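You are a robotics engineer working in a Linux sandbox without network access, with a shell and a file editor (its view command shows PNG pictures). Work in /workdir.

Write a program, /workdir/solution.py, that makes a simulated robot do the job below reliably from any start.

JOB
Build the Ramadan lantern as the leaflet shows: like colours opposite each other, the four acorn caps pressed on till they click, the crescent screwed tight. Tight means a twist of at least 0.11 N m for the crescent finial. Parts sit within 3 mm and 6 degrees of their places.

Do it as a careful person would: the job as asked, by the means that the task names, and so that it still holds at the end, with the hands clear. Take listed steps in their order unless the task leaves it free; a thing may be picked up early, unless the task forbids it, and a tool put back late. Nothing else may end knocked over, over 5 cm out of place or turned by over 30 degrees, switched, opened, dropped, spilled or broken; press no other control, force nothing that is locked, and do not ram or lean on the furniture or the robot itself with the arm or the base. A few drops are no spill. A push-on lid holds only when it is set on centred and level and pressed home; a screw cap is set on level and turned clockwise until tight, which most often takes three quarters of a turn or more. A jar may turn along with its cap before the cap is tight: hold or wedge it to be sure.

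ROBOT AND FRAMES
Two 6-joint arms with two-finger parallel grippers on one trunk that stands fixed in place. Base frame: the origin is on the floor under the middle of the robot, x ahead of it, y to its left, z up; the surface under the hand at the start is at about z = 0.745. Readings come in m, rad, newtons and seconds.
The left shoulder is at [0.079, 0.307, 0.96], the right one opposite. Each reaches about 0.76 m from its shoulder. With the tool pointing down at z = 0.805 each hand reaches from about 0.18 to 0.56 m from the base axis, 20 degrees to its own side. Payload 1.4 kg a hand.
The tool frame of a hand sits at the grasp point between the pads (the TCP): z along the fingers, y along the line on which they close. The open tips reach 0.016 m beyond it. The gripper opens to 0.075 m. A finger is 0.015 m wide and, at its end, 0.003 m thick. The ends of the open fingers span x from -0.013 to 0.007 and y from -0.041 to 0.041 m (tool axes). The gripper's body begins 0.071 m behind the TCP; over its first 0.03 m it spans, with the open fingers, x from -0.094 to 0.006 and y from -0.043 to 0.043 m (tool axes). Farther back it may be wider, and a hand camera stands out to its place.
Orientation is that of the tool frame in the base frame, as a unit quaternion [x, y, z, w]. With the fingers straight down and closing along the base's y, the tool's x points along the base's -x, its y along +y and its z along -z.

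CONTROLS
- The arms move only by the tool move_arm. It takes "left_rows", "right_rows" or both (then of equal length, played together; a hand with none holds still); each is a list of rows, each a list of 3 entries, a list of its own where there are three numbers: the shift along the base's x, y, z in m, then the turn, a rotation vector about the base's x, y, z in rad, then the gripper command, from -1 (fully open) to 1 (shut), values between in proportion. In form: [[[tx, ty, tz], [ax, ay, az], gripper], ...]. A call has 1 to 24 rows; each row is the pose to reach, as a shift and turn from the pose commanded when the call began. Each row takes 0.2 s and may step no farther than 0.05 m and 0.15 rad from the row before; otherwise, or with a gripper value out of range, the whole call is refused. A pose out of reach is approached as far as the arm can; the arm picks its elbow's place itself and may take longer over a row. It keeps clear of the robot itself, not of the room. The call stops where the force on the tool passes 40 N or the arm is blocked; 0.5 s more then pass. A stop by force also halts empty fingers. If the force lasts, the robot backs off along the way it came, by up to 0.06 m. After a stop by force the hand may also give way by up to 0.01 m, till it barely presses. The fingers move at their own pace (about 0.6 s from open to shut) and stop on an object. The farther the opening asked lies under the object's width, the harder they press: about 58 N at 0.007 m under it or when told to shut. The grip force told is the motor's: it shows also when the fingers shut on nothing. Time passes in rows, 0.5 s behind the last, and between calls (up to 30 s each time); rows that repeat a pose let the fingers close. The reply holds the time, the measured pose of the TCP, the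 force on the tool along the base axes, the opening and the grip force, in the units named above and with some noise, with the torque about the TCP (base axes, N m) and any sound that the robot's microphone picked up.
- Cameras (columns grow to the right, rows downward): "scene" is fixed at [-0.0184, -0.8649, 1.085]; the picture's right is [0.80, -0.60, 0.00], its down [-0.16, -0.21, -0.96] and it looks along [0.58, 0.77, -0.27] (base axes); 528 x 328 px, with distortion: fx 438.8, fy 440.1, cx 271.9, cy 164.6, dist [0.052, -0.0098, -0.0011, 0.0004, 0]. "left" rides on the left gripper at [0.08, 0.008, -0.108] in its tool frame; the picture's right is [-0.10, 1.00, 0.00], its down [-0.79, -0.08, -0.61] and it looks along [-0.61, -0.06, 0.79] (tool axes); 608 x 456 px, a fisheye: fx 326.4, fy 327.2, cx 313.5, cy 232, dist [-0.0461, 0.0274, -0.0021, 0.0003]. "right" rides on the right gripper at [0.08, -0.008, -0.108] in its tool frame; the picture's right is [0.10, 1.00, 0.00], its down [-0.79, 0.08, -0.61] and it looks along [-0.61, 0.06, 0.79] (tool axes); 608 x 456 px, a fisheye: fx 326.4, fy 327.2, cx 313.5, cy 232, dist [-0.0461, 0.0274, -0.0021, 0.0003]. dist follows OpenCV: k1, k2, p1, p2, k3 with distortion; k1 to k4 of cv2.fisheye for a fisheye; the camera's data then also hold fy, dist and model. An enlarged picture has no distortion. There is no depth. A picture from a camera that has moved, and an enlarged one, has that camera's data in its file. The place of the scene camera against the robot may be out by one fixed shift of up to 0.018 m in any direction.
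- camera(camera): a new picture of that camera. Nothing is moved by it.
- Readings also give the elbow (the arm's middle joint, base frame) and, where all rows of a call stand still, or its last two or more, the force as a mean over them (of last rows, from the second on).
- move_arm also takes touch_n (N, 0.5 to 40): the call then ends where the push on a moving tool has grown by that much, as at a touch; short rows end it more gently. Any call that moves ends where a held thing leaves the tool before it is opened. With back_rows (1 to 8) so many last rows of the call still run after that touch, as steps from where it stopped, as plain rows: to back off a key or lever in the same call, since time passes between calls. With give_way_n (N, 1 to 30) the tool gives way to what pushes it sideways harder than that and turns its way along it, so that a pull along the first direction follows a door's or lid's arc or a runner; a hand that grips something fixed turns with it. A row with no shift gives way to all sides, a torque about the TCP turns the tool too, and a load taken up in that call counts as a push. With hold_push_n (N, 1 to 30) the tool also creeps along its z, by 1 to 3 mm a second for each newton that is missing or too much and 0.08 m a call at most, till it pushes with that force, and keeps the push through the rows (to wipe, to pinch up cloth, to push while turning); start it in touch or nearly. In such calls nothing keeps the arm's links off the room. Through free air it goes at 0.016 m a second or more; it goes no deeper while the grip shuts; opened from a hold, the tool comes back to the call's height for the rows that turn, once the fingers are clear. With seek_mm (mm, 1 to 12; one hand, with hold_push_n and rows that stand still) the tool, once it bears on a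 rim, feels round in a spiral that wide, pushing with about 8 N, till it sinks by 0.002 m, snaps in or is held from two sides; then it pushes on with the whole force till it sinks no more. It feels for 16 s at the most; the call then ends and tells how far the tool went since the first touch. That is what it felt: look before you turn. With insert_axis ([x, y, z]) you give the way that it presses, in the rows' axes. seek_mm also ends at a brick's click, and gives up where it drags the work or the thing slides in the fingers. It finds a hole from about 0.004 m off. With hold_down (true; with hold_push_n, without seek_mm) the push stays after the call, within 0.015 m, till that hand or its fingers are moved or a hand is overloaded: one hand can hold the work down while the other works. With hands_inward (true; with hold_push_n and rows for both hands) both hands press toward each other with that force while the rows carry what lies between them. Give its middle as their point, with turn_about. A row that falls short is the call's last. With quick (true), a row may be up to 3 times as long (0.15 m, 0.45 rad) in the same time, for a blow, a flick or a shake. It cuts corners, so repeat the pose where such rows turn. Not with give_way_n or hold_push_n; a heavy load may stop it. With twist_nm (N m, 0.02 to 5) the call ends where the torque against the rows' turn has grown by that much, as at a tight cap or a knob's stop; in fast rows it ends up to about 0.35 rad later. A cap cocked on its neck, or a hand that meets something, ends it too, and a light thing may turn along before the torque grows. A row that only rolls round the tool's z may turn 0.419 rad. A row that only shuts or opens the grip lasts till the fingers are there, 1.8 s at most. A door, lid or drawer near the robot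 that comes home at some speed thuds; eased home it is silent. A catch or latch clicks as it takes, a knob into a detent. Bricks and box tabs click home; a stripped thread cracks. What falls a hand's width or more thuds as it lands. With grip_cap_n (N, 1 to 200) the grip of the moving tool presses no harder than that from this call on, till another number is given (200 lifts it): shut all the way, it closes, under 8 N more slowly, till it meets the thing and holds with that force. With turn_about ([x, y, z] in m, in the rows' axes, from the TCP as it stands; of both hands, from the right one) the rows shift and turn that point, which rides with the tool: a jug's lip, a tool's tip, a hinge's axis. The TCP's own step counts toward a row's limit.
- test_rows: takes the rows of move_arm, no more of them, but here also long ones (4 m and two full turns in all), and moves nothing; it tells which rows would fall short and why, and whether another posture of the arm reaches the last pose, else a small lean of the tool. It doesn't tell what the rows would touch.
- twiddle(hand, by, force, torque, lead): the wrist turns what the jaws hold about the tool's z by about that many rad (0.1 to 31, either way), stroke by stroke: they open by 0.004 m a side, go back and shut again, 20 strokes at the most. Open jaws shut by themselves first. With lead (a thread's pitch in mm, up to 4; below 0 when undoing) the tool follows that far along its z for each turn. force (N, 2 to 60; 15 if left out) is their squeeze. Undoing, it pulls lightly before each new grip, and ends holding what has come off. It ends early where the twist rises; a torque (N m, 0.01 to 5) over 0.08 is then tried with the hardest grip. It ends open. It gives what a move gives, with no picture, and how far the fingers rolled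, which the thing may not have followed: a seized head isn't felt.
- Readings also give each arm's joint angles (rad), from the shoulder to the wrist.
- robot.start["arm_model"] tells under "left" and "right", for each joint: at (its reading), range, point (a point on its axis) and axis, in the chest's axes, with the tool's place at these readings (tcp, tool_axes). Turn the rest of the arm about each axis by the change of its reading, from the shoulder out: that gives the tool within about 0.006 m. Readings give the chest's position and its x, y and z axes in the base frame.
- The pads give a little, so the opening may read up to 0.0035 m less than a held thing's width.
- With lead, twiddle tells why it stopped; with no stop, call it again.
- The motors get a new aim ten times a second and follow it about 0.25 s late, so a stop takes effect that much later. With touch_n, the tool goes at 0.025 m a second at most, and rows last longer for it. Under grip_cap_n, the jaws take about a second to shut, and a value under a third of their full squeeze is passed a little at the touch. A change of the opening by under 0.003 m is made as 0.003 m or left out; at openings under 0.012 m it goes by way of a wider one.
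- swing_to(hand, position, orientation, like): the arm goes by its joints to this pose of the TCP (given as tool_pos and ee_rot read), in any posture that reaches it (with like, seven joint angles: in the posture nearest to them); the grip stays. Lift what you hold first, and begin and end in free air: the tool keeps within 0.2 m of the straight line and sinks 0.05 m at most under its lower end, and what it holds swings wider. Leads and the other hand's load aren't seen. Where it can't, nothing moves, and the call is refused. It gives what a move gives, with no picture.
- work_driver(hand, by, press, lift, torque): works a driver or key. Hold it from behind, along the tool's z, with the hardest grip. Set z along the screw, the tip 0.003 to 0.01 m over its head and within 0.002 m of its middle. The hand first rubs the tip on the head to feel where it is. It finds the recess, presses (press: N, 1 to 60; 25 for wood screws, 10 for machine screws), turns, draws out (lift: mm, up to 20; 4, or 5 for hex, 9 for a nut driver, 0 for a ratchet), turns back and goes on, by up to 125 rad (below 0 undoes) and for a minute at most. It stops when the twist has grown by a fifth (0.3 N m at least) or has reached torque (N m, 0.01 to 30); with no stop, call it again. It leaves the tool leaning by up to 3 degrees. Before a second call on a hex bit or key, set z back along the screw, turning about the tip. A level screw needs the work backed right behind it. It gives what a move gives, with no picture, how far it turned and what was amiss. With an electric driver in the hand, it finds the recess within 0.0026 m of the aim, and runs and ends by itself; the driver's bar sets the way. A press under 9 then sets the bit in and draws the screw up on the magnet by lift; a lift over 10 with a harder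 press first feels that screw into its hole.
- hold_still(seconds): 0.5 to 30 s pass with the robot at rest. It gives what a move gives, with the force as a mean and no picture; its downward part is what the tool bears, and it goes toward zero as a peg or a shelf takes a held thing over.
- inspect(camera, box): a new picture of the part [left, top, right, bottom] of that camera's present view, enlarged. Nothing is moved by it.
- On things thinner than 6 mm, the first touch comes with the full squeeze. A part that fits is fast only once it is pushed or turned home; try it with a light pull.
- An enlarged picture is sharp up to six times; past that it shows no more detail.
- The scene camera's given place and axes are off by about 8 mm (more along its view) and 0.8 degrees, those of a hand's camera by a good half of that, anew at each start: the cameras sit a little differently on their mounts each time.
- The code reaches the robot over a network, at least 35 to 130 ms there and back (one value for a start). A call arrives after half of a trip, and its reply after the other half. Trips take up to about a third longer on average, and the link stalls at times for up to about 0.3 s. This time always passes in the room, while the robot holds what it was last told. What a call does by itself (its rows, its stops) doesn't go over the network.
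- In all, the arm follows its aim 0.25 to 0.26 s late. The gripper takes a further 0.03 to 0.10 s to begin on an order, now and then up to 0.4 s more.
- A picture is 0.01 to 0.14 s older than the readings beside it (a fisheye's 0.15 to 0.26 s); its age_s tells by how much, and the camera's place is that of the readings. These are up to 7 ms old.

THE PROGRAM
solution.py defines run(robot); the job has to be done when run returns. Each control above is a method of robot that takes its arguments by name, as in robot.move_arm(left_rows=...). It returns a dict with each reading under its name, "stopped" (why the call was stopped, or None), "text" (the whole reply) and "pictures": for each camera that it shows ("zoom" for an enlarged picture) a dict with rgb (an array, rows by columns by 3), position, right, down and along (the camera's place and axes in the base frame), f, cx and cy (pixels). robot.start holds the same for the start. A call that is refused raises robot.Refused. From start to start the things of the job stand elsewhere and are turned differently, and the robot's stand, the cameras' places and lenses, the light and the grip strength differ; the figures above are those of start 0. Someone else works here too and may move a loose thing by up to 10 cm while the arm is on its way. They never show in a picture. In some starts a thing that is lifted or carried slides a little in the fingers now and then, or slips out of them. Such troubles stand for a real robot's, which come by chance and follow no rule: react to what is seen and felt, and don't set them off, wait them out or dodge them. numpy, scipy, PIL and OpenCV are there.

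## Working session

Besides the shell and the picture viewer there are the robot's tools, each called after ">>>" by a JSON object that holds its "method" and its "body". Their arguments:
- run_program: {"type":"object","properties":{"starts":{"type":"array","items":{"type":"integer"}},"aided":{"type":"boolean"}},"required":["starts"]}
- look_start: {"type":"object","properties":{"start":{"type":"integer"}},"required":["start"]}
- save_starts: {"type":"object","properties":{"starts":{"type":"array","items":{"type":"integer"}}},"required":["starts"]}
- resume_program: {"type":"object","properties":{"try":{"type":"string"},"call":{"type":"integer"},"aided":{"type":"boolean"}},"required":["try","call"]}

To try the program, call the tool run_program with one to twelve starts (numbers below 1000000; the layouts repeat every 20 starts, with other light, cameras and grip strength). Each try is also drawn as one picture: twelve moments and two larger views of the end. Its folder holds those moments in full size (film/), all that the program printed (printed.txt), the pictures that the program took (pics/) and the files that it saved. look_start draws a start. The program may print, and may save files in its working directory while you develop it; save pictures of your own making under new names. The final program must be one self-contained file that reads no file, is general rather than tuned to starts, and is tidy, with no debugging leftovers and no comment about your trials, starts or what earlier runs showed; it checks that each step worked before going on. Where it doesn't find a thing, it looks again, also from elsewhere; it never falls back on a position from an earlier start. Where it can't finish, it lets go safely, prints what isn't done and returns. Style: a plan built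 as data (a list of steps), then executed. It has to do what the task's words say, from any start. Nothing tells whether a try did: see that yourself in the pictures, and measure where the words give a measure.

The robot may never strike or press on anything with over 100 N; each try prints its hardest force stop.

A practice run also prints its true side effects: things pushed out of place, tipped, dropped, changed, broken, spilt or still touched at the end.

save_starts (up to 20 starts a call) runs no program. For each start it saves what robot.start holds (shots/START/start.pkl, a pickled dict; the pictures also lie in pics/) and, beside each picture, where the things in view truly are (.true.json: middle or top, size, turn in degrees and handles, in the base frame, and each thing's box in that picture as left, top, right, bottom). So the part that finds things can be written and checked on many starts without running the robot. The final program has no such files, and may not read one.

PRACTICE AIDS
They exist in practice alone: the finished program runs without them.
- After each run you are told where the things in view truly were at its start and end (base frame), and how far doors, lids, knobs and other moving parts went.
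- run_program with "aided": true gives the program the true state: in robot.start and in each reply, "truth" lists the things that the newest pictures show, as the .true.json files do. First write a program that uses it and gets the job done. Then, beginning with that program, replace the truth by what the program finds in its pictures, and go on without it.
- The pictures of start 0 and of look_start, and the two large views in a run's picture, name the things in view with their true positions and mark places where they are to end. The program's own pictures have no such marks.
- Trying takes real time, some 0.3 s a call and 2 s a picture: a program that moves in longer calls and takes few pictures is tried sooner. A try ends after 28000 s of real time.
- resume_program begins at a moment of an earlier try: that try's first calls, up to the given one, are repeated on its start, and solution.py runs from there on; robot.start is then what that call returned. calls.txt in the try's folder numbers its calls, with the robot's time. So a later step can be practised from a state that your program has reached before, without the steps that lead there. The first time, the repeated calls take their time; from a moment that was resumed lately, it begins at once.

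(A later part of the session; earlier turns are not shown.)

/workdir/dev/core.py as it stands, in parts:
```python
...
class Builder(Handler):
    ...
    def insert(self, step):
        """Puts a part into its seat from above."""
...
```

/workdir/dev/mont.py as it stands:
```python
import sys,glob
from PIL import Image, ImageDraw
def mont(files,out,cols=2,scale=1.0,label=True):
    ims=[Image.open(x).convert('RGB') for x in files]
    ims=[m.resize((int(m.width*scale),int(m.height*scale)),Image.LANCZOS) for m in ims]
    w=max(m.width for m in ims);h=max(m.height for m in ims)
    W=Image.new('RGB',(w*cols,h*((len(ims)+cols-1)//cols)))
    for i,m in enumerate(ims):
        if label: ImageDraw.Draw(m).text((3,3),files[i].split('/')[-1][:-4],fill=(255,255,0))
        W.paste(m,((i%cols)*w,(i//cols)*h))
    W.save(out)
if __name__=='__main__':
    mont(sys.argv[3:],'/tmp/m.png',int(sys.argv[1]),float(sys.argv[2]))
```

```bash
cd /workdir && cat src/80_hands.py
```

```text
# ---------------------------------------------------------------------------- handling parts

PICK_HEIGHT = 44 * MM
HOVER = 4 * MM
AWKWARD = 1.5            # the cost of a hold beyond which a rough one may be better
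SLIDES = (8 * MM, 16 * MM, 24 * MM)
LIGHT_PUSH = -1.2 * UP
FEELERS = ((0, 0), (2, 0), (-2, 0), (0, 1.7), (0, -1.7), (4, 0), (-4, 0))
SIDESTEPS = shift(*np.array([[0, 4, -4, 0, 0], [0, 0, 0, 12, -12]]) * MM)
WIGGLE = np.array([turn(Z, k * np.pi / 4) @ shift(min(4, k, 16 - k) * MM) @ turn(Z, -k * np.pi / 4) for k in range(1, 17)])


class Handler(Bench):
    """Picks parts up, carries them and sets them down."""

    # choosing holds

    def holds(self, grips, poses, moves, without=(), among=None, slack=0.0):
        """The best hold for each arm and grip on a part in one of these poses."""
        found = []
        for arm in self.arms:
            obstacles = self.obstacles(arm, without)
            found += [best_hold(arm, grip, poses, moves, obstacles, slack, self.misses[grip] + self.whim * self.random.random(len(poses)))
                      for grip in grips if among is None or any(hold.arm is arm and hold.grip is grip for hold in among)]
        return [hold for hold in found if hold]

    def lift_for(self, thing):
        """How far a thing has to be lifted to be free."""
        if thing is not self.perched:
            return PICK_HEIGHT
        return max(PICK_HEIGHT, TABLE_Z + (ROD_TIP + 20) * MM - apply(thing.pose, thing.kind.shape.corners)[:, 2].min())

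    def takes(self, thing, among=None, awkward=AWKWARD):
        """The holds by which a thing can be taken up.

        In an awkward place these may be rough ones; in a tight one, such as brush its neighbours or a tray's rim.
        """
        kind = thing.kind
        there = kind.alike(thing.pose), lifts(self.lift_for(thing))
        if among:
            return self.holds(kind.grips, *there, among=among)
        for without, slack in (((), 0.0), ((), 2.5 * MM), (self.table.rims, 2.5 * MM)):
            found = self.holds(kind.grips, *there, without, slack=slack)
            least = min((hold.cost for hold in found), default=np.inf)
            if least >= awkward and abs(thing.pose[2, 2]) < 0.5:
                rough = self.holds(kind.rough_grips, *there, without, slack=slack)
                found = [hold for hold in rough if hold.cost + hold.grip.cost < least] or found
            if found:
                return found
        return []

    def free_spots(self, thing, arms):
        """Flat places with much room around them and within easy reach of the arms, best first."""
        places = np.mgrid[0.2:0.6:0.01, -0.55:0.55:0.01].reshape(2, -1).T
        radius = np.ptp(thing.kind.shape.corners, axis=0).max() / 2
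        places = places[self.table.holds(places, radius + 0.04)]
        places = np.c_[places, self.table.floor(places)]
        flat = np.vstack([apply(pose, shape.skin) for shape, pose in self.fixtures])
        tall = np.vstack([apply(pose, shape.skin) for shape, pose in self.bodies(without=[thing])])
        edge, room = (cKDTree(points[:, :2]).query(places[:, :2])[0] - radius for points in (flat, tall))
        reach = np.max([np.linalg.norm(places[:, :2] - arm.model.stand[:2, 3], axis=1) for arm in arms], axis=0)
        merit = np.minimum(room, 0.09) + 0.3 * np.minimum(edge, 0.05) - 0.4 * np.abs(reach - 0.33)
        spots = []
        for index in sorted(np.flatnonzero((edge > 0.012) & (room > 0.02)), key=lambda index: -merit[index]):
            if len(spots) < 3 and all(np.linalg.norm(places[index] - spot) > 0.06 for spot in spots):
                spots.append(places[index])
        return spots

    def plan_detour(self, thing, takes, gives):
        """The best way to set a thing down so that it can be taken for its goal, as (cost, take, put)."""
        kind, best, arm = thing.kind, NO_PAIR, min(takes, key=lambda hold: hold.cost).arm
        for spot in self.free_spots(thing, [arm] if any(give.arm is arm for give in gives) else self.arms):
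            for pose in kind.ways_to_rest(spot):
                there = kind.grips, kind.alike(pose), lifts(PICK_HEIGHT), [thing]
                onward = best_pair(self.holds(*there, gives), gives)[0]
                if onward < best[0]:
                    cost, take, put = best_pair(takes, self.holds(*there, takes))
                    best = min(best, (cost + onward, take, put), key=lambda plan: plan[0])
            if best[1]:
                break
        return best

    # the hand's work

    def grasp(self, thing, doubt, take):
        """Shuts the fingers on a thing, whose pose has that covariance, after a second look from just above it.

        Returns the pose that the tool was to have.
        """
        arm, kind = take.arm, thing.kind
        self.go(arm, shift(z=PICK_HEIGHT) @ take.tool, take.grip.opening)
        picture = arm.look(surroundings(kind.shape, thing.pose, 6 * MM))
        roots = np.linalg.cholesky(doubt + ARM_DRIFT), spread_about(shift(*thing.middle), thing.pose, (4, 4, 2), (3, 3, 6))
        fit = likeliest(picture, kind.shape, thing.pose, roots, self.bodies(without=[thing]), kind.colour)
        if fit.quality < GOOD_FIT:
            raise Lost(f"the {kind.name} has moved")
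        tool = fit.pose @ inverse(thing.pose) @ take.tool
        thing.pose = fit.pose
        if self.reach_down(arm, tool, 16 * MM, 12 * MM) > 2.5 * MM:
            tool = self.sidestep(arm, tool, take.grip.fingers, self.obstacles(arm, [thing]))
        self.shut(arm, take.grip, kind)
        return tool

    def sidestep(self, arm, tool, fingers, obstacles):
        """Gets a finger off an edge on which it may stand, pushing the part along if need be. Returns the tool's new pose."""
        level = tool @ turn(Y, np.arctan2(-tool[2, 0], -tool[2, 2]))
        poses = level @ SIDESTEPS @ inverse(level) @ tool
        tool = max(poses[arm.model.room(poses) > 0], key=lambda pose: min(obstacles.clearance(fingers, pose), 3 * MM), default=tool)
        arm.glide(tool, 2 * MM)
        return tool

    def pick(self, thing, fit, take):
        """Takes up a thing that has just been examined."""
        arm, kind = take.arm, thing.kind
        tool = self.grasp(thing, 2 * fit.covariance, take)
        missed = difference(inverse(arm.tool) @ tool, np.eye(4))
        arm.way_out = tool[2, 3] + self.lift_for(thing)
        self.loose.remove(thing)
        arm.held = Thing(kind, nudged(np.eye(4), missed * [1, 0, 1, 0, 1, 0]) @ inverse(take.grip.pose))
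        arm.origin, arm.weight, arm.weight_at = thing.pose, kind.weight, arm.held.middle
        self.withdraw(arm)
        if not take.grip.rough:
            self.check_hold(arm)

    def clasp(self, hold, kind, height):
        """Shuts the fingers on a piece of the lantern, coming down from that height. Returns the pose that the tool was to have."""
        arm, before = hold.arm, self.lantern
        hover = shift(z=height) @ hold.tool
        backs = np.array([0.1, 0] if hover[2, 2] > -0.7 else [0])   # from close by, a much tilted hand sees too little
        arm.gap = hold.grip.opening
        self.go_to_best(self.go, arm, arm.model.joints(shift(*np.outer(-hover[:2, 2], backs)) @ hover), backs)
        tool = self.sight_lantern(arm)[0] @ inverse(before) @ hold.tool
        self.reach_down(arm, tool, height - 18 * MM, 3.5 * MM)
        self.shut(arm, hold.grip, kind)
        return tool

    def unclasp(self, arm):
        arm.relax()
        arm.set_gap(arm.grip.opening)
        self.withdraw(arm)

    def reach_down(self, arm, tool, height, leeway):
        """Brings the open fingers straight down to a pose, having settled at that height over it. Returns how far over it they stay."""
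        arm.way_out = arm.aim[2, 3]
        arm.settle(shift(z=height) @ tool, 1.8 * MM)
        for _ in range(3):
            arm.glide(tool, 4 * MM)
            off = difference(arm.tool, tool)[:3]
            if np.linalg.norm(off) < 1.8 * MM:
                break
        if off[2] > leeway or np.linalg.norm(off[:2]) > 5 * MM + 0.5 * off[2].clip(0):
            raise Lost("something is in the fingers' way")
        return off[2]

    def shut(self, arm, grip, kind):
        arm.grip = grip
        arm.set_gap(0, 2)
        if not grip.closed_on(arm.width):
            self.misses[grip] += 1
            raise Lost(f"the fingers missed the {kind.name}")

    def withdraw(self, arm):
        """Lifts the hand straight out from among the things."""
        if arm.way_out is not None:
            arm.glide(shift(z=arm.way_out - arm.aim[2, 3]) @ arm.aim, 7 * MM, 1)
        arm.way_out = None

    def check_hold(self, arm):
        """Sees how the part sits in the fingers; it may have slid down in them."""
        kind, pose = arm.held.kind, arm.tool @ arm.held.pose
        if arm.width > EMPTY:
            picture = arm.look(np.vstack([surroundings(kind.shape, shift(z=-drop) @ pose, 8 * MM) for drop in (0, SLIDES[0])]))
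            guess = picture.tool @ arm.held.pose
            pads = shift(*apply(picture.tool, arm.grip.pad * UP)) @ turn(Z, np.arctan2(-picture.tool[0, 1], picture.tool[1, 1]))
            roots = [spread_about(pads, guess, *sizes) for sizes in (((0.6, 0.4, 0.5), (0.4, 0.5, 0.4)), ((2.5, 0.7, 4), (1.5, 8, 1.5)))]
            unclear = kind.flat or len(picture.edges(kind.shape, guess)[0]) < 70   # seen edge on or end on, a slide does not show
            roots, slides, felt = (roots[:1], (), None) if unclear else (roots, SLIDES, arm.width)
            fit = likeliest(picture, kind.shape, guess, roots, self.bodies(), kind.colour, slides, felt)
            if fit.quality > GOOD_FIT:
                arm.held.pose = inverse(picture.tool) @ fit.pose
            if fit.quality > GOOD_FIT or unclear and arm.grip.closed_on(arm.width):
                return
        raise Lost(f"the {kind.name} is not in the fingers as it should be")

    def watch_hold(self, arm):
        """Has the other arm see how a flat part hangs over the lantern, since the hand's own camera sees it edge on."""
        kind, watcher = arm.held.kind, self.other(arm)
        lantern, hand = self.sight_lantern(arm)[0], (gripper_shape(arm.width), arm.tool)
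        pose = arm.tool @ arm.held.pose
        target = (kind.middle(pose) + apply(lantern, 0.1 * UP)) / 2
        with self.avoiding((arm.shape, arm.tool), (FOREARM, arm.model.frames(arm.joints)[2])):
            postures = self.viewpoints(watcher, target, (0.28, 0.38), (5, 55), 25)
            tools = watcher.model.tool(postures)
            facing = np.abs(unit((tools @ watcher.model.mount)[:, :3, 3] - target) @ pose[:3, 1])
            both = np.vstack([surroundings(kind.shape, pose, 12 * MM), apply(lantern, BASE.shape.corners)])
            try:
                self.go_to_best(self.move, watcher, postures, facing.clip(max=0.7) - 0.1 * np.abs(postures - watcher.joints).max(1))
                seen, picture = self.sight_lantern(watcher, both, [hand])
            finally:
                self.move(watcher, high_pose(watcher, *PARKING))
        change = seen @ inverse(lantern)
        roots = [spread_about(change @ arm.tool, change @ pose, (size, 0.8, size), (0.6, 2 * size, 0.6)) for size in (2, 4)]
        fit = likeliest(picture, kind.shape, change @ pose, roots, self.bodies() + [hand], kind.colour, SLIDES)
        if fit.quality < GOOD_FIT:
            raise Lost(f"the {kind.name} is not in the fingers as it should be")
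        arm.held.pose = inverse(change @ arm.tool) @ fit.pose

    def carry(self, arm, poses, moves, height):
        """Carries the held part to that height over the easiest of these poses, and returns this pose."""
        grip = replace(arm.grip, pose=inverse(arm.held.pose))
        hold = best_hold(arm, grip, poses, moves, self.obstacles(arm), 3 * MM)
        if hold is None:
            raise Trouble(f"the {arm.held.kind.name} cannot be set down as it is held")
        self.go(arm, shift(z=height) @ hold.tool)
        arm.way_out = arm.aim[2, 3]
        return hold.pose

    def feelers(self, tool):
        """A pose of the tool, and then poses a little aside of it."""
        across = unit(tool[:2, 1])
        return [shift(*(ahead * across[::-1] * [1, -1] + aside * across) * MM) @ tool for ahead, aside in FEELERS]

    def feel_down(self, arm, tool, rim, depth, tries=None):
        """Sets the held part lightly on a rim, that high over its seat, till it sinks by the depth.

        Where it does not, it is wiggled, then lifted and set on a little aside. Returns the seat that it has found.
        """
        for number, place in enumerate(self.feelers(tool)[:tries]):
            if number:
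                arm.glide(shift(z=rim + HOVER) @ place, 2 * MM, 6)
            goal = shift(z=rim - depth) @ place
            arm.glide(goal, 2 * MM, 5, LIGHT_PUSH)
            if arm.tool[2, 3] > goal[2, 3]:
                arm.shake_through(WIGGLE @ goal, 4)
            if arm.tool[2, 3] < goal[2, 3] and np.linalg.norm(difference(arm.tool, goal)[:2]) < 5.5 * MM:
                return place
        raise Trouble(f"the {arm.held.kind.name} does not go in")

    def feel_support(self, arm, tool):
        """Makes sure that something bears the held part, which should keep the tool from sinking below that pose."""
        arm.glide(shift(z=-2 * MM) @ tool, 2 * MM, 4, 2 * LIGHT_PUSH)
        if arm.tool[2, 3] < tool[2, 3] - 4 * MM:
            arm.held.pose = inverse(arm.grip.pose)
            raise Trouble(f"nothing bears the {arm.held.kind.name}")

    def release(self, arm):
        """Lets the held part go where it is and lifts the hand off. Returns the part as a loose thing."""
        thing = Thing(arm.held.kind, arm.tool @ arm.held.pose)
        width = 2 * np.abs(apply(arm.held.pose, thing.kind.shape.corners)[:, 1]).max()
        arm.weight = 0.0
        arm.glide(arm.tool, rest=3)
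        arm.set_gap(max(width + 10 * MM, arm.grip.opening) if width < 0.05 else arm.grip.opening)
        arm.held = None
        self.loose.append(thing)
        self.withdraw(arm)
        return thing

    def put_down(self, arm, poses):
        """Sets the held part on the table in one of these poses, and returns it as a loose thing."""
        tool = self.carry(arm, poses, lifts(PICK_HEIGHT), PICK_HEIGHT) @ inverse(arm.held.pose)
        arm.settle(shift(z=26 * MM) @ tool, 1.5 * MM)
        for height in (12, -2):
            arm.glide(shift(z=height * MM) @ tool, 2 * MM, 5, LIGHT_PUSH)
            if arm.tool[2, 3] > arm.aim[2, 3] + 1 * MM:
                break
        return self.release(arm)

    def set_aside(self, arm):
        """Puts the held part down wherever there is room. A pane, which does not stand by itself, goes back into its rack."""
        kind = arm.held.kind
        if kind.flat:
            tool = self.carry(arm, kind.alike(arm.origin), lifts(PICK_HEIGHT), PICK_HEIGHT) @ inverse(arm.held.pose)
            arm.settle(shift(z=RACK_HEIGHT * MM + HOVER) @ tool)
            arm.glide(self.feel_down(arm, tool, RACK_HEIGHT * MM, 7 * MM), 3 * MM, 4, LIGHT_PUSH)
            return self.release(arm)
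        poses = [kind.alike(pose) for spot in self.free_spots(arm.held, [arm]) for pose in kind.ways_to_rest(spot)]
        return self.put_down(arm, np.reshape(poses, (-1, 4, 4)))

    def fetch(self, kind, poses, moves):
        """Gets a part of that kind into a hand so that it can be brought to one of the poses."""
        things = [thing for thing in ([self.perched] if self.perched else self.loose) if thing.kind is kind]
        if not things:
            raise Lost(f"no {kind.name} is in view")
        gives = self.holds(kind.grips, poses, moves, things)
        if not gives:
            raise Trouble(f"the place of the {kind.name} is out of reach")
        thing = min(things, key=lambda thing: min(best_pair(self.takes(thing, gives), gives)[0], 10 + self.random.random()))
        for moved in range(4):
            fit = self.locate(thing)
            takes = self.takes(thing, awkward=np.inf if moved else AWKWARD)
            if not takes:
                raise Trouble(f"the {kind.name} cannot be got at")
            cost, take, _ = best_pair(takes, gives)
            if kind.flat and not take:
                raise Trouble(f"no hand reaches both the {kind.name} and its place")
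            direct = cost < 4 or kind.flat or takes[0].grip.rough
            detour_cost, detour, put = NO_PAIR if direct else self.plan_detour(thing, takes, gives)
            if cost < detour_cost + 0.5:
                return self.pick(thing, fit, take)
            take = detour or min(takes, key=lambda hold: hold.cost + hold.grip.cost)
            self.pick(thing, fit, take)
            thing = self.put_down(take.arm, kind.alike(put.pose)) if put else self.set_aside(take.arm)
        raise Trouble(f"the {kind.name} cannot be turned the right way")
```

```bash
cd /workdir && cat src/85_build.py src/90_plan.py
```

```text
# ---------------------------------------------------------------------------- building

ATTEMPTS = 10
BEST_PLACE = np.array([0.34, 0.02])
BASE_FRICTION = 8.0
BASE_TRAILS = np.array([[0.06], [0.035], [0.1]])   # the likely one, a short one and a long one
PRESS_FORCES = (10, 16, 22, 28, 33, 37)
TIGHT = 0.25
PITCH = 0.8 * MM
FIRST_TURN = 8 * DEG
MOST_STROKES = 40
STROKE_STEP = 0.035


@dataclass
class Step:
    """One step of the plan. A part's seat is in the lantern's frame; the heights are in millimetres over the seat."""
    text: str
    action: object
    kind: Kind = None
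    seat: np.ndarray = None
    entries: tuple = ()      # where the part has to find its way into or onto something
    clear: float = 0.0       # where it is clear of the lantern


def drawn(pose, pulls):
    """The base's moves as its first rod is shifted so, and how far askew it is pulled.

    It swings in behind the rod, sooner or later: there is a row of moves for each of the trails.
    """
    rod = apply(pose, np.array([ROD_OFFSET, ROD_OFFSET, 0]) * MM)
    askew = wrapped(yaw_of(pose) + np.pi / 4 - np.arctan2(pulls[:, 1], pulls[:, 0]))
    left = 2 * np.arctan(np.tan(askew / 2) * np.exp(-np.linalg.norm(pulls, axis=1) / BASE_TRAILS))
    return shift(*pulls.T) @ about(rod, turn(Z, left - askew)), np.abs(askew)


def unhandiness(poses):
    """How badly the base stands for the arms. With a corner toward the robot, a far pane's grooves are out of reach."""
    return np.hypot(np.linalg.norm(poses[..., :2, 3] - BEST_PLACE, axis=-1), 0.035 * (1 - np.cos(4 * yaw_of(poses))))


class Builder(Handler):
    """Carries out the steps of the plan."""

    @property
    def holder(self):
        return next((arm for arm in self.arms if arm.held), None)

    def carry_out(self, step):
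        """Does a step; where something goes wrong, it takes stock and tries again."""
        lost, self.misses = False, Counter()
        for attempt in range(ATTEMPTS):
            self.whim = 0.5 * attempt
            try:
                if attempt:
                    lost |= self.free_hands()
                    if step.kind and self.taken(step.seat):
                        return
                    if lost and self.lantern is not None:
                        self.look_for(step)
                    lost = False
                    if self.holder and (attempt >= 3 or self.holder.grip.rough):
                        self.set_aside(self.holder)
                return step.action(self, step)
            except Trouble as trouble:
                print(f"While trying to {step.text}: {trouble}")
                lost |= isinstance(trouble, Lost)
        raise Trouble(f"{ATTEMPTS} tries have failed")

    def look_for(self, step):
        """Looks round. A part that is nowhere on the table will be looked for at its seat."""
        self.look_round()
        if step.kind and not self.holder and not self.perched:
            if sum(thing.kind is step.kind for thing in self.loose + self.built) < step.kind.count:
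                self.loose.append(Thing(step.kind, self.lantern @ step.seat))

    def stand_back(self):
        """Puts down what the hands still hold, and parks them."""
        self.free_hands()
        if self.holder:
            self.set_aside(self.holder)
        if self.active:
            self.park(self.active)

    def free_hands(self):
        """Gets the hands out from among the things after a mishap. Returns whether a part has been dropped."""
        dropped = False
        for arm in self.arms:
            if arm.held and arm.width < EMPTY:
                arm.held, arm.weight, dropped = None, 0.0, True
            if arm.way_out is not None:
                arm.relax()
                if not arm.held and not arm.gap:
                    arm.set_gap(max(arm.grip.opening, arm.width + 10 * MM))
                self.withdraw(arm)
            if not arm.command_known:
                arm.take_command()
        return dropped

    def look_over(self, step):
        self.get_bearings()

    # the base

    def plan_drag(self):
        """How to draw the base to a handier pose, as (hold on a rod, the rod's shift); None if there is little to gain."""
        obstacles = self.obstacles(self.arms[0], [BASE])
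        least = min(obstacles.clearance(BASE.shape, self.lantern) - 1.5 * MM, 4 * MM)
        pulls = np.mgrid[-0.24:0.1:0.01, -0.16:0.17:0.01].reshape(2, -1).T
        options = []
        for pose in BASE.alike(self.lantern):
            takes = self.holds(BASE.grips, pose[None], lifts(0.08))
            moves, askew = drawn(pose, pulls)
            misses = unhandiness(moves @ pose).mean(0) + 0.012 * askew
            useful = (misses < unhandiness(pose) - 0.015) & (askew < 1.5) & self.table.holds((moves[0] @ pose)[:, :3, 3], 0.09)
            options += [(miss, pull, takes) for miss, pull in zip(misses[useful], pulls[useful]) if takes]
        for _, pull, takes in sorted(options, key=lambda option: option[0]):
            pose = takes[0].pose
            moves = drawn(pose, np.linspace(pull, pull / 6, 6))[0]
            gaps = (obstacles.clearance(BASE.shape, each) for each in np.concatenate(moves @ pose))
            if next(gaps) > 10 * MM and all(gap > least for gap in gaps):
                moves = np.concatenate([lifts(0.08) @ moves[0, 0], moves[0, 1:]])
                take = best_pair(takes, self.holds(BASE.grips, pose[None], moves, [BASE], takes))[1]
                if take:
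                    return take, pull
        return None

    def slide_base(self, step):
        """Draws the base by one of its rods to where both hands reach all of it."""
        for _ in range(4):
            plan = self.plan_drag()
            if plan is None:
                break
            self.drag(*plan)
        self.lantern = turned_like(self.lantern, np.eye(4))

    def drag(self, take, pull):
        """Shifts the rod, with the hand turning as the base is likely to swing."""
        arm, before = take.arm, self.lantern
        tool = self.clasp(take, BASE, 0.08)
        moves = drawn(tool @ inverse(take.grip.pose), np.linspace(0, pull, int(np.linalg.norm(pull) / (5 * MM)) + 2))[0][0]
        arm.glide(tool, rest=0, push=BASE_FRICTION * unit([*pull, 0]))
        try:
            arm.shake_through(moves @ tool, 3)
        finally:
            arm.relax()
            self.lantern = levelled(arm.tool @ inverse(take.tool) @ before, TABLE_Z)
        arm.set_gap(24 * MM)
        self.withdraw(arm)
        self.locate_lantern(arm, [self.lantern])

    # the parts

    def line_up(self, step, seats, twist=0.0):
        """Fetches the part and brings it just over one of the seats, so that the hand can still turn it clockwise by the twist.

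        Returns the arm, and its tool's pose with the part seated.
        """
        seats = np.concatenate([step.kind.alike(seat) for seat in seats])
        moves = np.concatenate([lifts(step.clear * MM), [about(self.lantern[:3, 3], turn(Z, -twist))]])
        if not self.holder:
            self.fetch(step.kind, self.lantern @ seats, moves)
        arm = self.holder
        seat = inverse(self.lantern) @ self.carry(arm, self.lantern @ seats, moves, step.clear * MM)
        self.check_hold(arm)
        if step.kind.flat:
            self.watch_hold(arm)
        for within in (2.5, 0.9):
            tool = self.sight_lantern(arm)[0] @ seat @ inverse(arm.held.pose)
            if arm.aim[2, 3] - tool[2, 3] > (step.entries[0] + 40) * MM:
                arm.settle(shift(z=(step.clear - 12) * MM) @ tool, 2 * MM)
            arm.settle(shift(z=step.entries[0] * MM + HOVER) @ tool, within * MM)
            if within > 1:
                self.check_hold(arm)
        return arm, tool

    def insert(self, step):
        """Puts a part into its seat from above."""
        if self.perched and self.seated(step):
            return
        arm, tool = self.line_up(step, [step.seat])
        for entry in step.entries:
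            if arm.aim[2, 3] - tool[2, 3] > (entry + 8) * MM:
                arm.glide(shift(z=(entry + 2) * MM) @ tool, 5 * MM, 2)
            tool = self.feel_down(arm, tool, entry * MM, min(3.5, entry / 2) * MM, None if entry == step.entries[0] else 1)
        if step.entries[-1] > 6:
            arm.glide(shift(z=2 * MM) @ tool, 5 * MM, 0, LIGHT_PUSH)
            self.feel_down(arm, tool, 4 * MM, 1.5 * MM, 1)
        self.release(arm)
        self.check_seat(arm, step)

    def perch(self, step):
        """Stands a cap loosely on its rod, or on the handiest bare one if the hand that picks it up cannot reach its own."""
        bare = [rod for rod in turn(Z, np.arange(4) * np.pi / 2) @ step.seat if not self.taken(rod)]
        arm, tool = self.line_up(step, [step.seat] if self.perched or self.within_reach(step) else bare)
        self.feel_support(arm, self.feel_down(arm, tool, step.entries[0] * MM, 3.5 * MM))
        self.release(arm)

    def stands_on_pin(self, step):
        """Looks whether the part stands upright on its pin, and returns the part's pose in the lantern's frame if it does."""
        if self.perched and not self.holder:
            fit = self.locate(self.perched)
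            pose = inverse(self.sight_lantern(self.active)[0]) @ fit.pose
            off = apply(inverse(step.seat), step.kind.middle(pose)) - step.kind.centre
            if np.linalg.norm(off[:2]) < 5 * MM and off[2] < (step.entries[0] + 1) * MM and pose[2, 2] > 0.9:
                return pose
        return None

    def onto_pin(self, step, put_on):
        """Has the part put on till it is seen to stand on its pin, and returns its pose in the lantern's frame."""
        pose = self.stands_on_pin(step)
        for _ in range(2):
            if pose is None:
                put_on(step)
                pose = self.stands_on_pin(step)
        if pose is None:
            raise Trouble(f"the {step.kind.name} does not stay on its pin")
        return pose

    def press_on(self, step):
        """Stands a cap on its rod, takes it anew from above and presses it down till it clicks."""
        for arm in self.arms:
            arm.heard = ""
        self.onto_pin(step, self.perch)
        holds = self.holds(PRESSING_GRIPS, self.lantern @ CAP.alike(step.seat), lifts(PICK_HEIGHT), [self.perched])
        if not holds:
            raise Trouble(f"the {step.kind.name} cannot be reached from above")
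        hold = min(holds, key=lambda hold: hold.cost + hold.grip.cost)
        arm = hold.arm
        tool = self.clasp(replace(hold, pose=shift(z=2 * MM) @ hold.pose), CAP, PICK_HEIGHT)
        try:
            for force in PRESS_FORCES:
                if not self.clicked:
                    arm.glide(shift(z=-2 * MM) @ tool, rest=2, push=-force * UP)
            arm.glide(arm.aim, rest=0)
        finally:
            if self.clicked:
                self.book(step)
            self.unclasp(arm)
        if self.perched:
            raise Trouble(f"the {step.kind.name} does not click")

    @property
    def clicked(self):
        heard = " ".join(arm.heard for arm in self.arms)
        return heard.count("snap") + heard.count("click") > heard.count("pop")

    def taken(self, seat):
        return any(np.allclose(seat[:3, 3], thing.pose[:3, 3]) for thing in self.built)

    def within_reach(self, step):
        """Whether the arm that has the part, or is nearest to it, can easily bring it to its seat."""
        arms = [self.holder] if self.holder else [self.nearest_arm(thing.middle) for thing in self.loose if thing.kind is step.kind]
        holds = self.holds(SIDE_GRIPS, self.lantern @ step.kind.alike(step.seat), lifts(step.clear * MM))
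        return any(hold.arm in arms and hold.cost < 1.8 for hold in holds)

    def screw_on(self, step):
        """Stands the crescent on its stud and turns it clockwise, stroke by stroke, till a fresh grip finds it tight."""
        pose = self.onto_pin(step, self.start_thread)
        yaw, height = yaw_of(pose), pose[2, 3] - step.seat[2, 3]
        for _ in range(MOST_STROKES):
            turned, stopped = self.stroke(shift(z=np.clip(height, 0, 5 * MM)) @ step.seat @ turn(Z, yaw))
            yaw, height = yaw - turned, height - PITCH * turned / (2 * np.pi)
            if stopped and turned < 12 * DEG and self.seated(replace(step, seat=step.seat @ turn(Z, yaw))):
                return
        raise Trouble(f"the {step.kind.name} does not get tight")

    def start_thread(self, step):
        """Sets the crescent on its stud with a wiggle and a little turn, till a light pull shows that the thread has caught."""
        arm, tool = self.line_up(step, [step.seat, step.seat @ turn(Z, DOME.period)], FIRST_TURN)
        for place in self.feelers(tool):
            arm.glide(shift(z=step.entries[0] * MM + HOVER) @ place, 2 * MM, 4)
            goal = shift(z=(step.entries[0] - 3) * MM) @ place
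            arm.glide(goal, 2 * MM, 5, LIGHT_PUSH)
            turns = about(apply(goal, arm.held.pose[:3, 3]), turn(Z, np.linspace(0, -FIRST_TURN, len(WIGGLE))))
            arm.shake_through(WIGGLE @ turns @ goal, 4)
            rest = arm.tool
            arm.glide(shift(z=rest[2, 3] + 6 * MM - goal[2, 3]) @ arm.aim, 2 * MM, 6)
            if arm.tool[2, 3] < rest[2, 3] + 3 * MM:
                arm.glide(rest, 2 * MM, 5, LIGHT_PUSH)
                return self.release(arm)
        raise Trouble(f"the {step.kind.name} does not catch on its thread")

    def stroke(self, pose):
        """Turns the crescent, which has that pose on the lantern, as far as a hand can.

        Returns how far it has gone, and whether the twist has stopped it.
        """
        poses, thing = self.lantern @ CRESCENT.alike(pose), self.perched
        for angle in np.arange(150, 29, -15) * DEG:
            turns = about(poses[0, :3, 3], turn(Z, np.linspace(0, -angle, 7)))
            holds = self.holds(TURNING_GRIPS, poses, np.concatenate([turns, shift(z=PICK_HEIGHT) @ turns[[0, -1]]]), [thing])
            if holds:
                break
        else:
            raise Trouble("no hand can turn the crescent")
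        hold = min(holds, key=lambda hold: hold.cost + hold.grip.cost)
        arm = hold.arm
        tool = self.clasp(hold, CRESCENT, PICK_HEIGHT)
        try:
            arm.glide(tool, rest=3, push=2 * LIGHT_PUSH)
            axis = (tool @ inverse(hold.grip.pose))[:3, 3]
            stopped = arm.twist(about(axis, turn(Z, -np.arange(0, angle, STROKE_STEP))) @ tool, TIGHT)
        finally:
            turned = -difference(arm.tool, tool)[5]
            thing.pose = self.lantern @ pose @ turn(Z, -turned)
            self.unclasp(arm)
        return turned, stopped

    def seated(self, step):
        """Looks from another place whether the part on the lantern sits in its seat after all."""
        self.locate(self.perched)
        try:
            self.check_seat(self.active, step)
        except Trouble:
            return False
        return True

    def check_seat(self, arm, step):
        """Makes sure that the part which has been let go sits in its seat."""
        thing = self.perched
        lantern, picture = self.sight_lantern(arm)
        seat = min(lantern @ step.kind.alike(step.seat), key=lambda pose: np.abs(pose - thing.pose).sum())
        roots = spread(0.5, 0.5, 0.4, 1), spread(1.5, 4, 2, 3)
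        fit = likeliest(picture, step.kind.shape, seat, roots, self.bodies(without=[thing]), step.kind.colour)
        off = difference(fit.pose, seat)
        if fit.quality < GOOD_FIT or np.linalg.norm(off[:2]) > 3 * MM or off[2] > 2.5 * MM:
            raise Trouble(f"the {step.kind.name} does not sit in its place")
        self.book(step)

    def book(self, step):
        self.loose.remove(self.perched)
        self.built.append(Thing(step.kind, step.seat))
# ---------------------------------------------------------------------------- the plan

def seat(x, y, z, yaw=0):
    return shift(x * MM, y * MM, z * MM) @ turn(Z, yaw * DEG)


CORNERS = square(ROD_OFFSET)[[0, 3, 1, 2]]   # the far ones first
SIDES = ((RED_PANE, ROD_OFFSET, 0, 90), (RED_PANE, -ROD_OFFSET, 0, 90), (GREEN_PANE, 0, -ROD_OFFSET, 0), (GREEN_PANE, 0, ROD_OFFSET, 0))

PLAN = [
    Step("look over the table", Builder.look_over),
    Step("draw the base within reach", Builder.slide_base),
    Step("set the candle holder into the base", Builder.insert, HOLDER, seat(0, 0, 11.5), (5.5,), 128),
    Step("stand the candle in the holder", Builder.insert, CANDLE, seat(0, 0, 14.5), (15,), 125),
    *[Step(f"slide pillar {number} over its rod", Builder.insert, PILLAR, seat(x, y, 11.5), (107.5, 5.5), 128)
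      for number, (x, y) in enumerate(CORNERS, 1)],
    *[Step(f"slide a {kind.name} into the grooves", Builder.insert, kind, seat(x, y, 17, yaw), (89.5,), 122)
      for kind, x, y, yaw in SIDES],
    Step("lay the top plate over the rods", Builder.insert, TOP, seat(0, 0, 106.5), (12.5,), 36),
    *[Step(f"press acorn cap {number} onto its rod", Builder.press_on, CAP, seat(x, y, 109.5), (9.5,), 34)
      for number, (x, y) in enumerate(CORNERS, 1)],
    Step("set the dome into the collar", Builder.insert, DOME, seat(0, 0, 113.5), (9,), 36),
    Step("screw the crescent onto the dome", Builder.screw_on, CRESCENT, seat(0, 0, 178.9), (7.8,), 28),
]


def run(robot):
    builder = Builder(robot)
    for number, step in enumerate(PLAN):
        try:
            builder.carry_out(step)
        except Trouble as trouble:
            print(f"Giving up, since {trouble}. Not done:", *[left.text for left in PLAN[number:]], sep="\n- ")
            break
    else:
        print("The lantern is built.")
    for _ in range(3):
        try:
            return builder.stand_back()
        except Trouble as trouble:
            print(f"While clearing the hands: {trouble}")
```

```bash
cd /workdir && awk '$1>=740 && $1<=935' runs/043_start146/calls.txt | awk '{printf "%s:%s:%s ", $1,$2,substr($4,1,1)} END{print ""}'; ls runs/043_start146/pics | grep zoom.png | sort -n | awk -F_ '$1>=740 && $1<=935 {printf "%s ", $1}'
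```

```text
740:1559.8:c 741:1561.6:m 742:1561.7:c 743:1566.2:m 744:1566.3:c 745:1571.7:m 746:1572.4:m 747:1572.4:c 748:1577.8:m 749:1578.6:m 750:1578.6:c 751:1581.4:m 752:1582.8:m 753:1582.8:c 754:1584.6:m 755:1584.7:c 756:1588.2:m 757:1588.3:c 758:1591.9:m 759:1591.9:c 760:1593.9:m 761:1593.9:c 762:1596.3:m 763:1596.4:c 764:1600.4:m 765:1600.4:c 766:1605.9:m 767:1606.9:m 768:1606.9:c 769:1609.7:m 770:1609.7:c 771:1612.9:m 772:1613.0:c 773:1617.8:m 774:1617.8:i 775:1629.2:m 776:1632.2:m 777:1632.2:i 778:1639.1:m 779:1639.1:i 780:1642.7:m 781:1645.6:m 782:1651.3:m 783:1653.7:m 784:1657.5:m 785:1660.4:m 786:1663.6:m 787:1666.7:m 788:1668.5:m 789:1669.4:m 790:1671.6:m 791:1673.2:m 792:1673.2:i 793:1676.7:m 794:1676.7:i 795:1680.3:m 796:1683.2:m 797:1684.4:m 798:1686.7:m 799:1686.8:i 800:1692.1:m 801:1692.2:i 802:1693.2:i 803:1697.3:m 804:1697.4:i 805:1698.3:i 806:1702.2:m 807:1704.7:m 808:1707.3:m 809:1709.8:m 810:1712.3:m 811:1713.9:m 812:1714.8:m 813:1716.8:m 814:1722.0:m 815:1722.1:i 816:1722.4:i 817:1727.0:m 818:1730.8:m 819:1730.8:i 820:1735.0:m 821:1737.5:m 822:1740.1:m 823:1743.7:m 824:1746.0:m 825:1748.3:m 826:1749.5:m 827:1751.6:m 828:1753.4:m 829:1755.1:m 830:1758.9:m 831:1759.6:m 832:1760.6:m 833:1762.9:m 834:1767.0:m 835:1769.6:m 836:1769.7:i 837:1774.8:m 838:1774.8:i 839:1778.4:m 840:1781.5:m 841:1782.7:m 842:1785.3:m 843:1786.0:m 844:1787.6:m 845:1788.3:s 846:1791.5:m 847:1791.6:i 848:1793.6:m 849:1795.1:m 850:1798.1:m 851:1799.5:m 852:1799.5:c 853:1801.1:m 854:1801.1:c 855:1805.1:m 856:1805.2:c 857:1808.4:m 858:1808.4:c 859:1810.4:m 860:1810.5:c 861:1813.5:m 862:1813.5:c 863:1819.0:m 864:1820.2:m 865:1820.2:c 866:1823.4:m 867:1823.4:c 868:1826.7:m 869:1826.8:c 870:1830.8:m 871:1830.9:i 872:1837.3:m 873:1840.3:m 874:1840.3:i 875:1842.0:m 876:1843.4:m 877:1846.4:m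 878:1847.9:m 879:1848.0:c 880:1849.5:m 881:1849.6:c 882:1853.4:m 883:1853.4:c 884:1856.4:m 885:1856.4:c 886:1858.2:m 887:1858.2:c 888:1862.1:m 889:1862.1:c 890:1866.9:m 891:1867.0:c 892:1872.3:m 893:1872.4:c 894:1877.4:m 895:1877.4:c 896:1882.0:m 897:1882.0:i 898:1888.0:m 899:1891.4:m 900:1893.1:m 901:1893.9:m 902:1895.0:m 903:1896.3:m 904:1897.1:s 905:1901.1:m 906:1901.1:c 907:1902.7:m 908:1902.7:c 909:1905.9:m 910:1906.0:c 911:1909.4:m 912:1909.4:c 913:1911.2:m 914:1911.2:c 915:1914.1:m 916:1914.1:c 917:1919.1:m 918:1919.1:c 919:1924.5:m 920:1925.2:m 921:1925.3:c 922:1929.7:m 923:1929.7:c 924:1931.5:m 925:1932.9:m 926:1932.9:c 927:1934.5:m 928:1934.5:c 929:1937.3:m 930:1937.4:c 931:1940.0:m 932:1940.0:c 933:1943.6:m 934:1943.6:c 935:1946.8:m 
741 743 748 750 751 753 754 766 767 769 781 783 836 839 841 855 857 862 864 865 867 868 878 879 882 900 902 911 935 
```

```bash
cd /workdir && python3 - <<'E'
import os
d='runs/043_start146'
calls=[l.split() for l in open(d+'/calls.txt')]
ins=[int(c[0]) for c in calls if c[3]=='inspect']
z=sorted(int(f.split('_')[0]) for f in os.listdir(d+'/pics') if f.endswith('zoom.png'))
print(len(ins),len(z),len(calls))
pairs=[(a,b) for a,b in zip(ins,z) if 700<=a<=880]
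print(pairs)
import sys; sys.path.insert(0,'dev')
from mont import mont
fs=[f'{d}/pics/{b:03d}_zoom.png' for a,b in pairs]
mont(fs[:24],'/tmp/m.png',6,0.42)
E
```

```text
220 220 1191
[(705, 766), (706, 767), (708, 769), (720, 781), (722, 783), (774, 836), (777, 839), (779, 841), (792, 855), (794, 857), (799, 862), (801, 864), (802, 865), (804, 867), (805, 868), (815, 878), (816, 879), (819, 882), (836, 900), (838, 902), (847, 911), (871, 935), (874, 939)]
```

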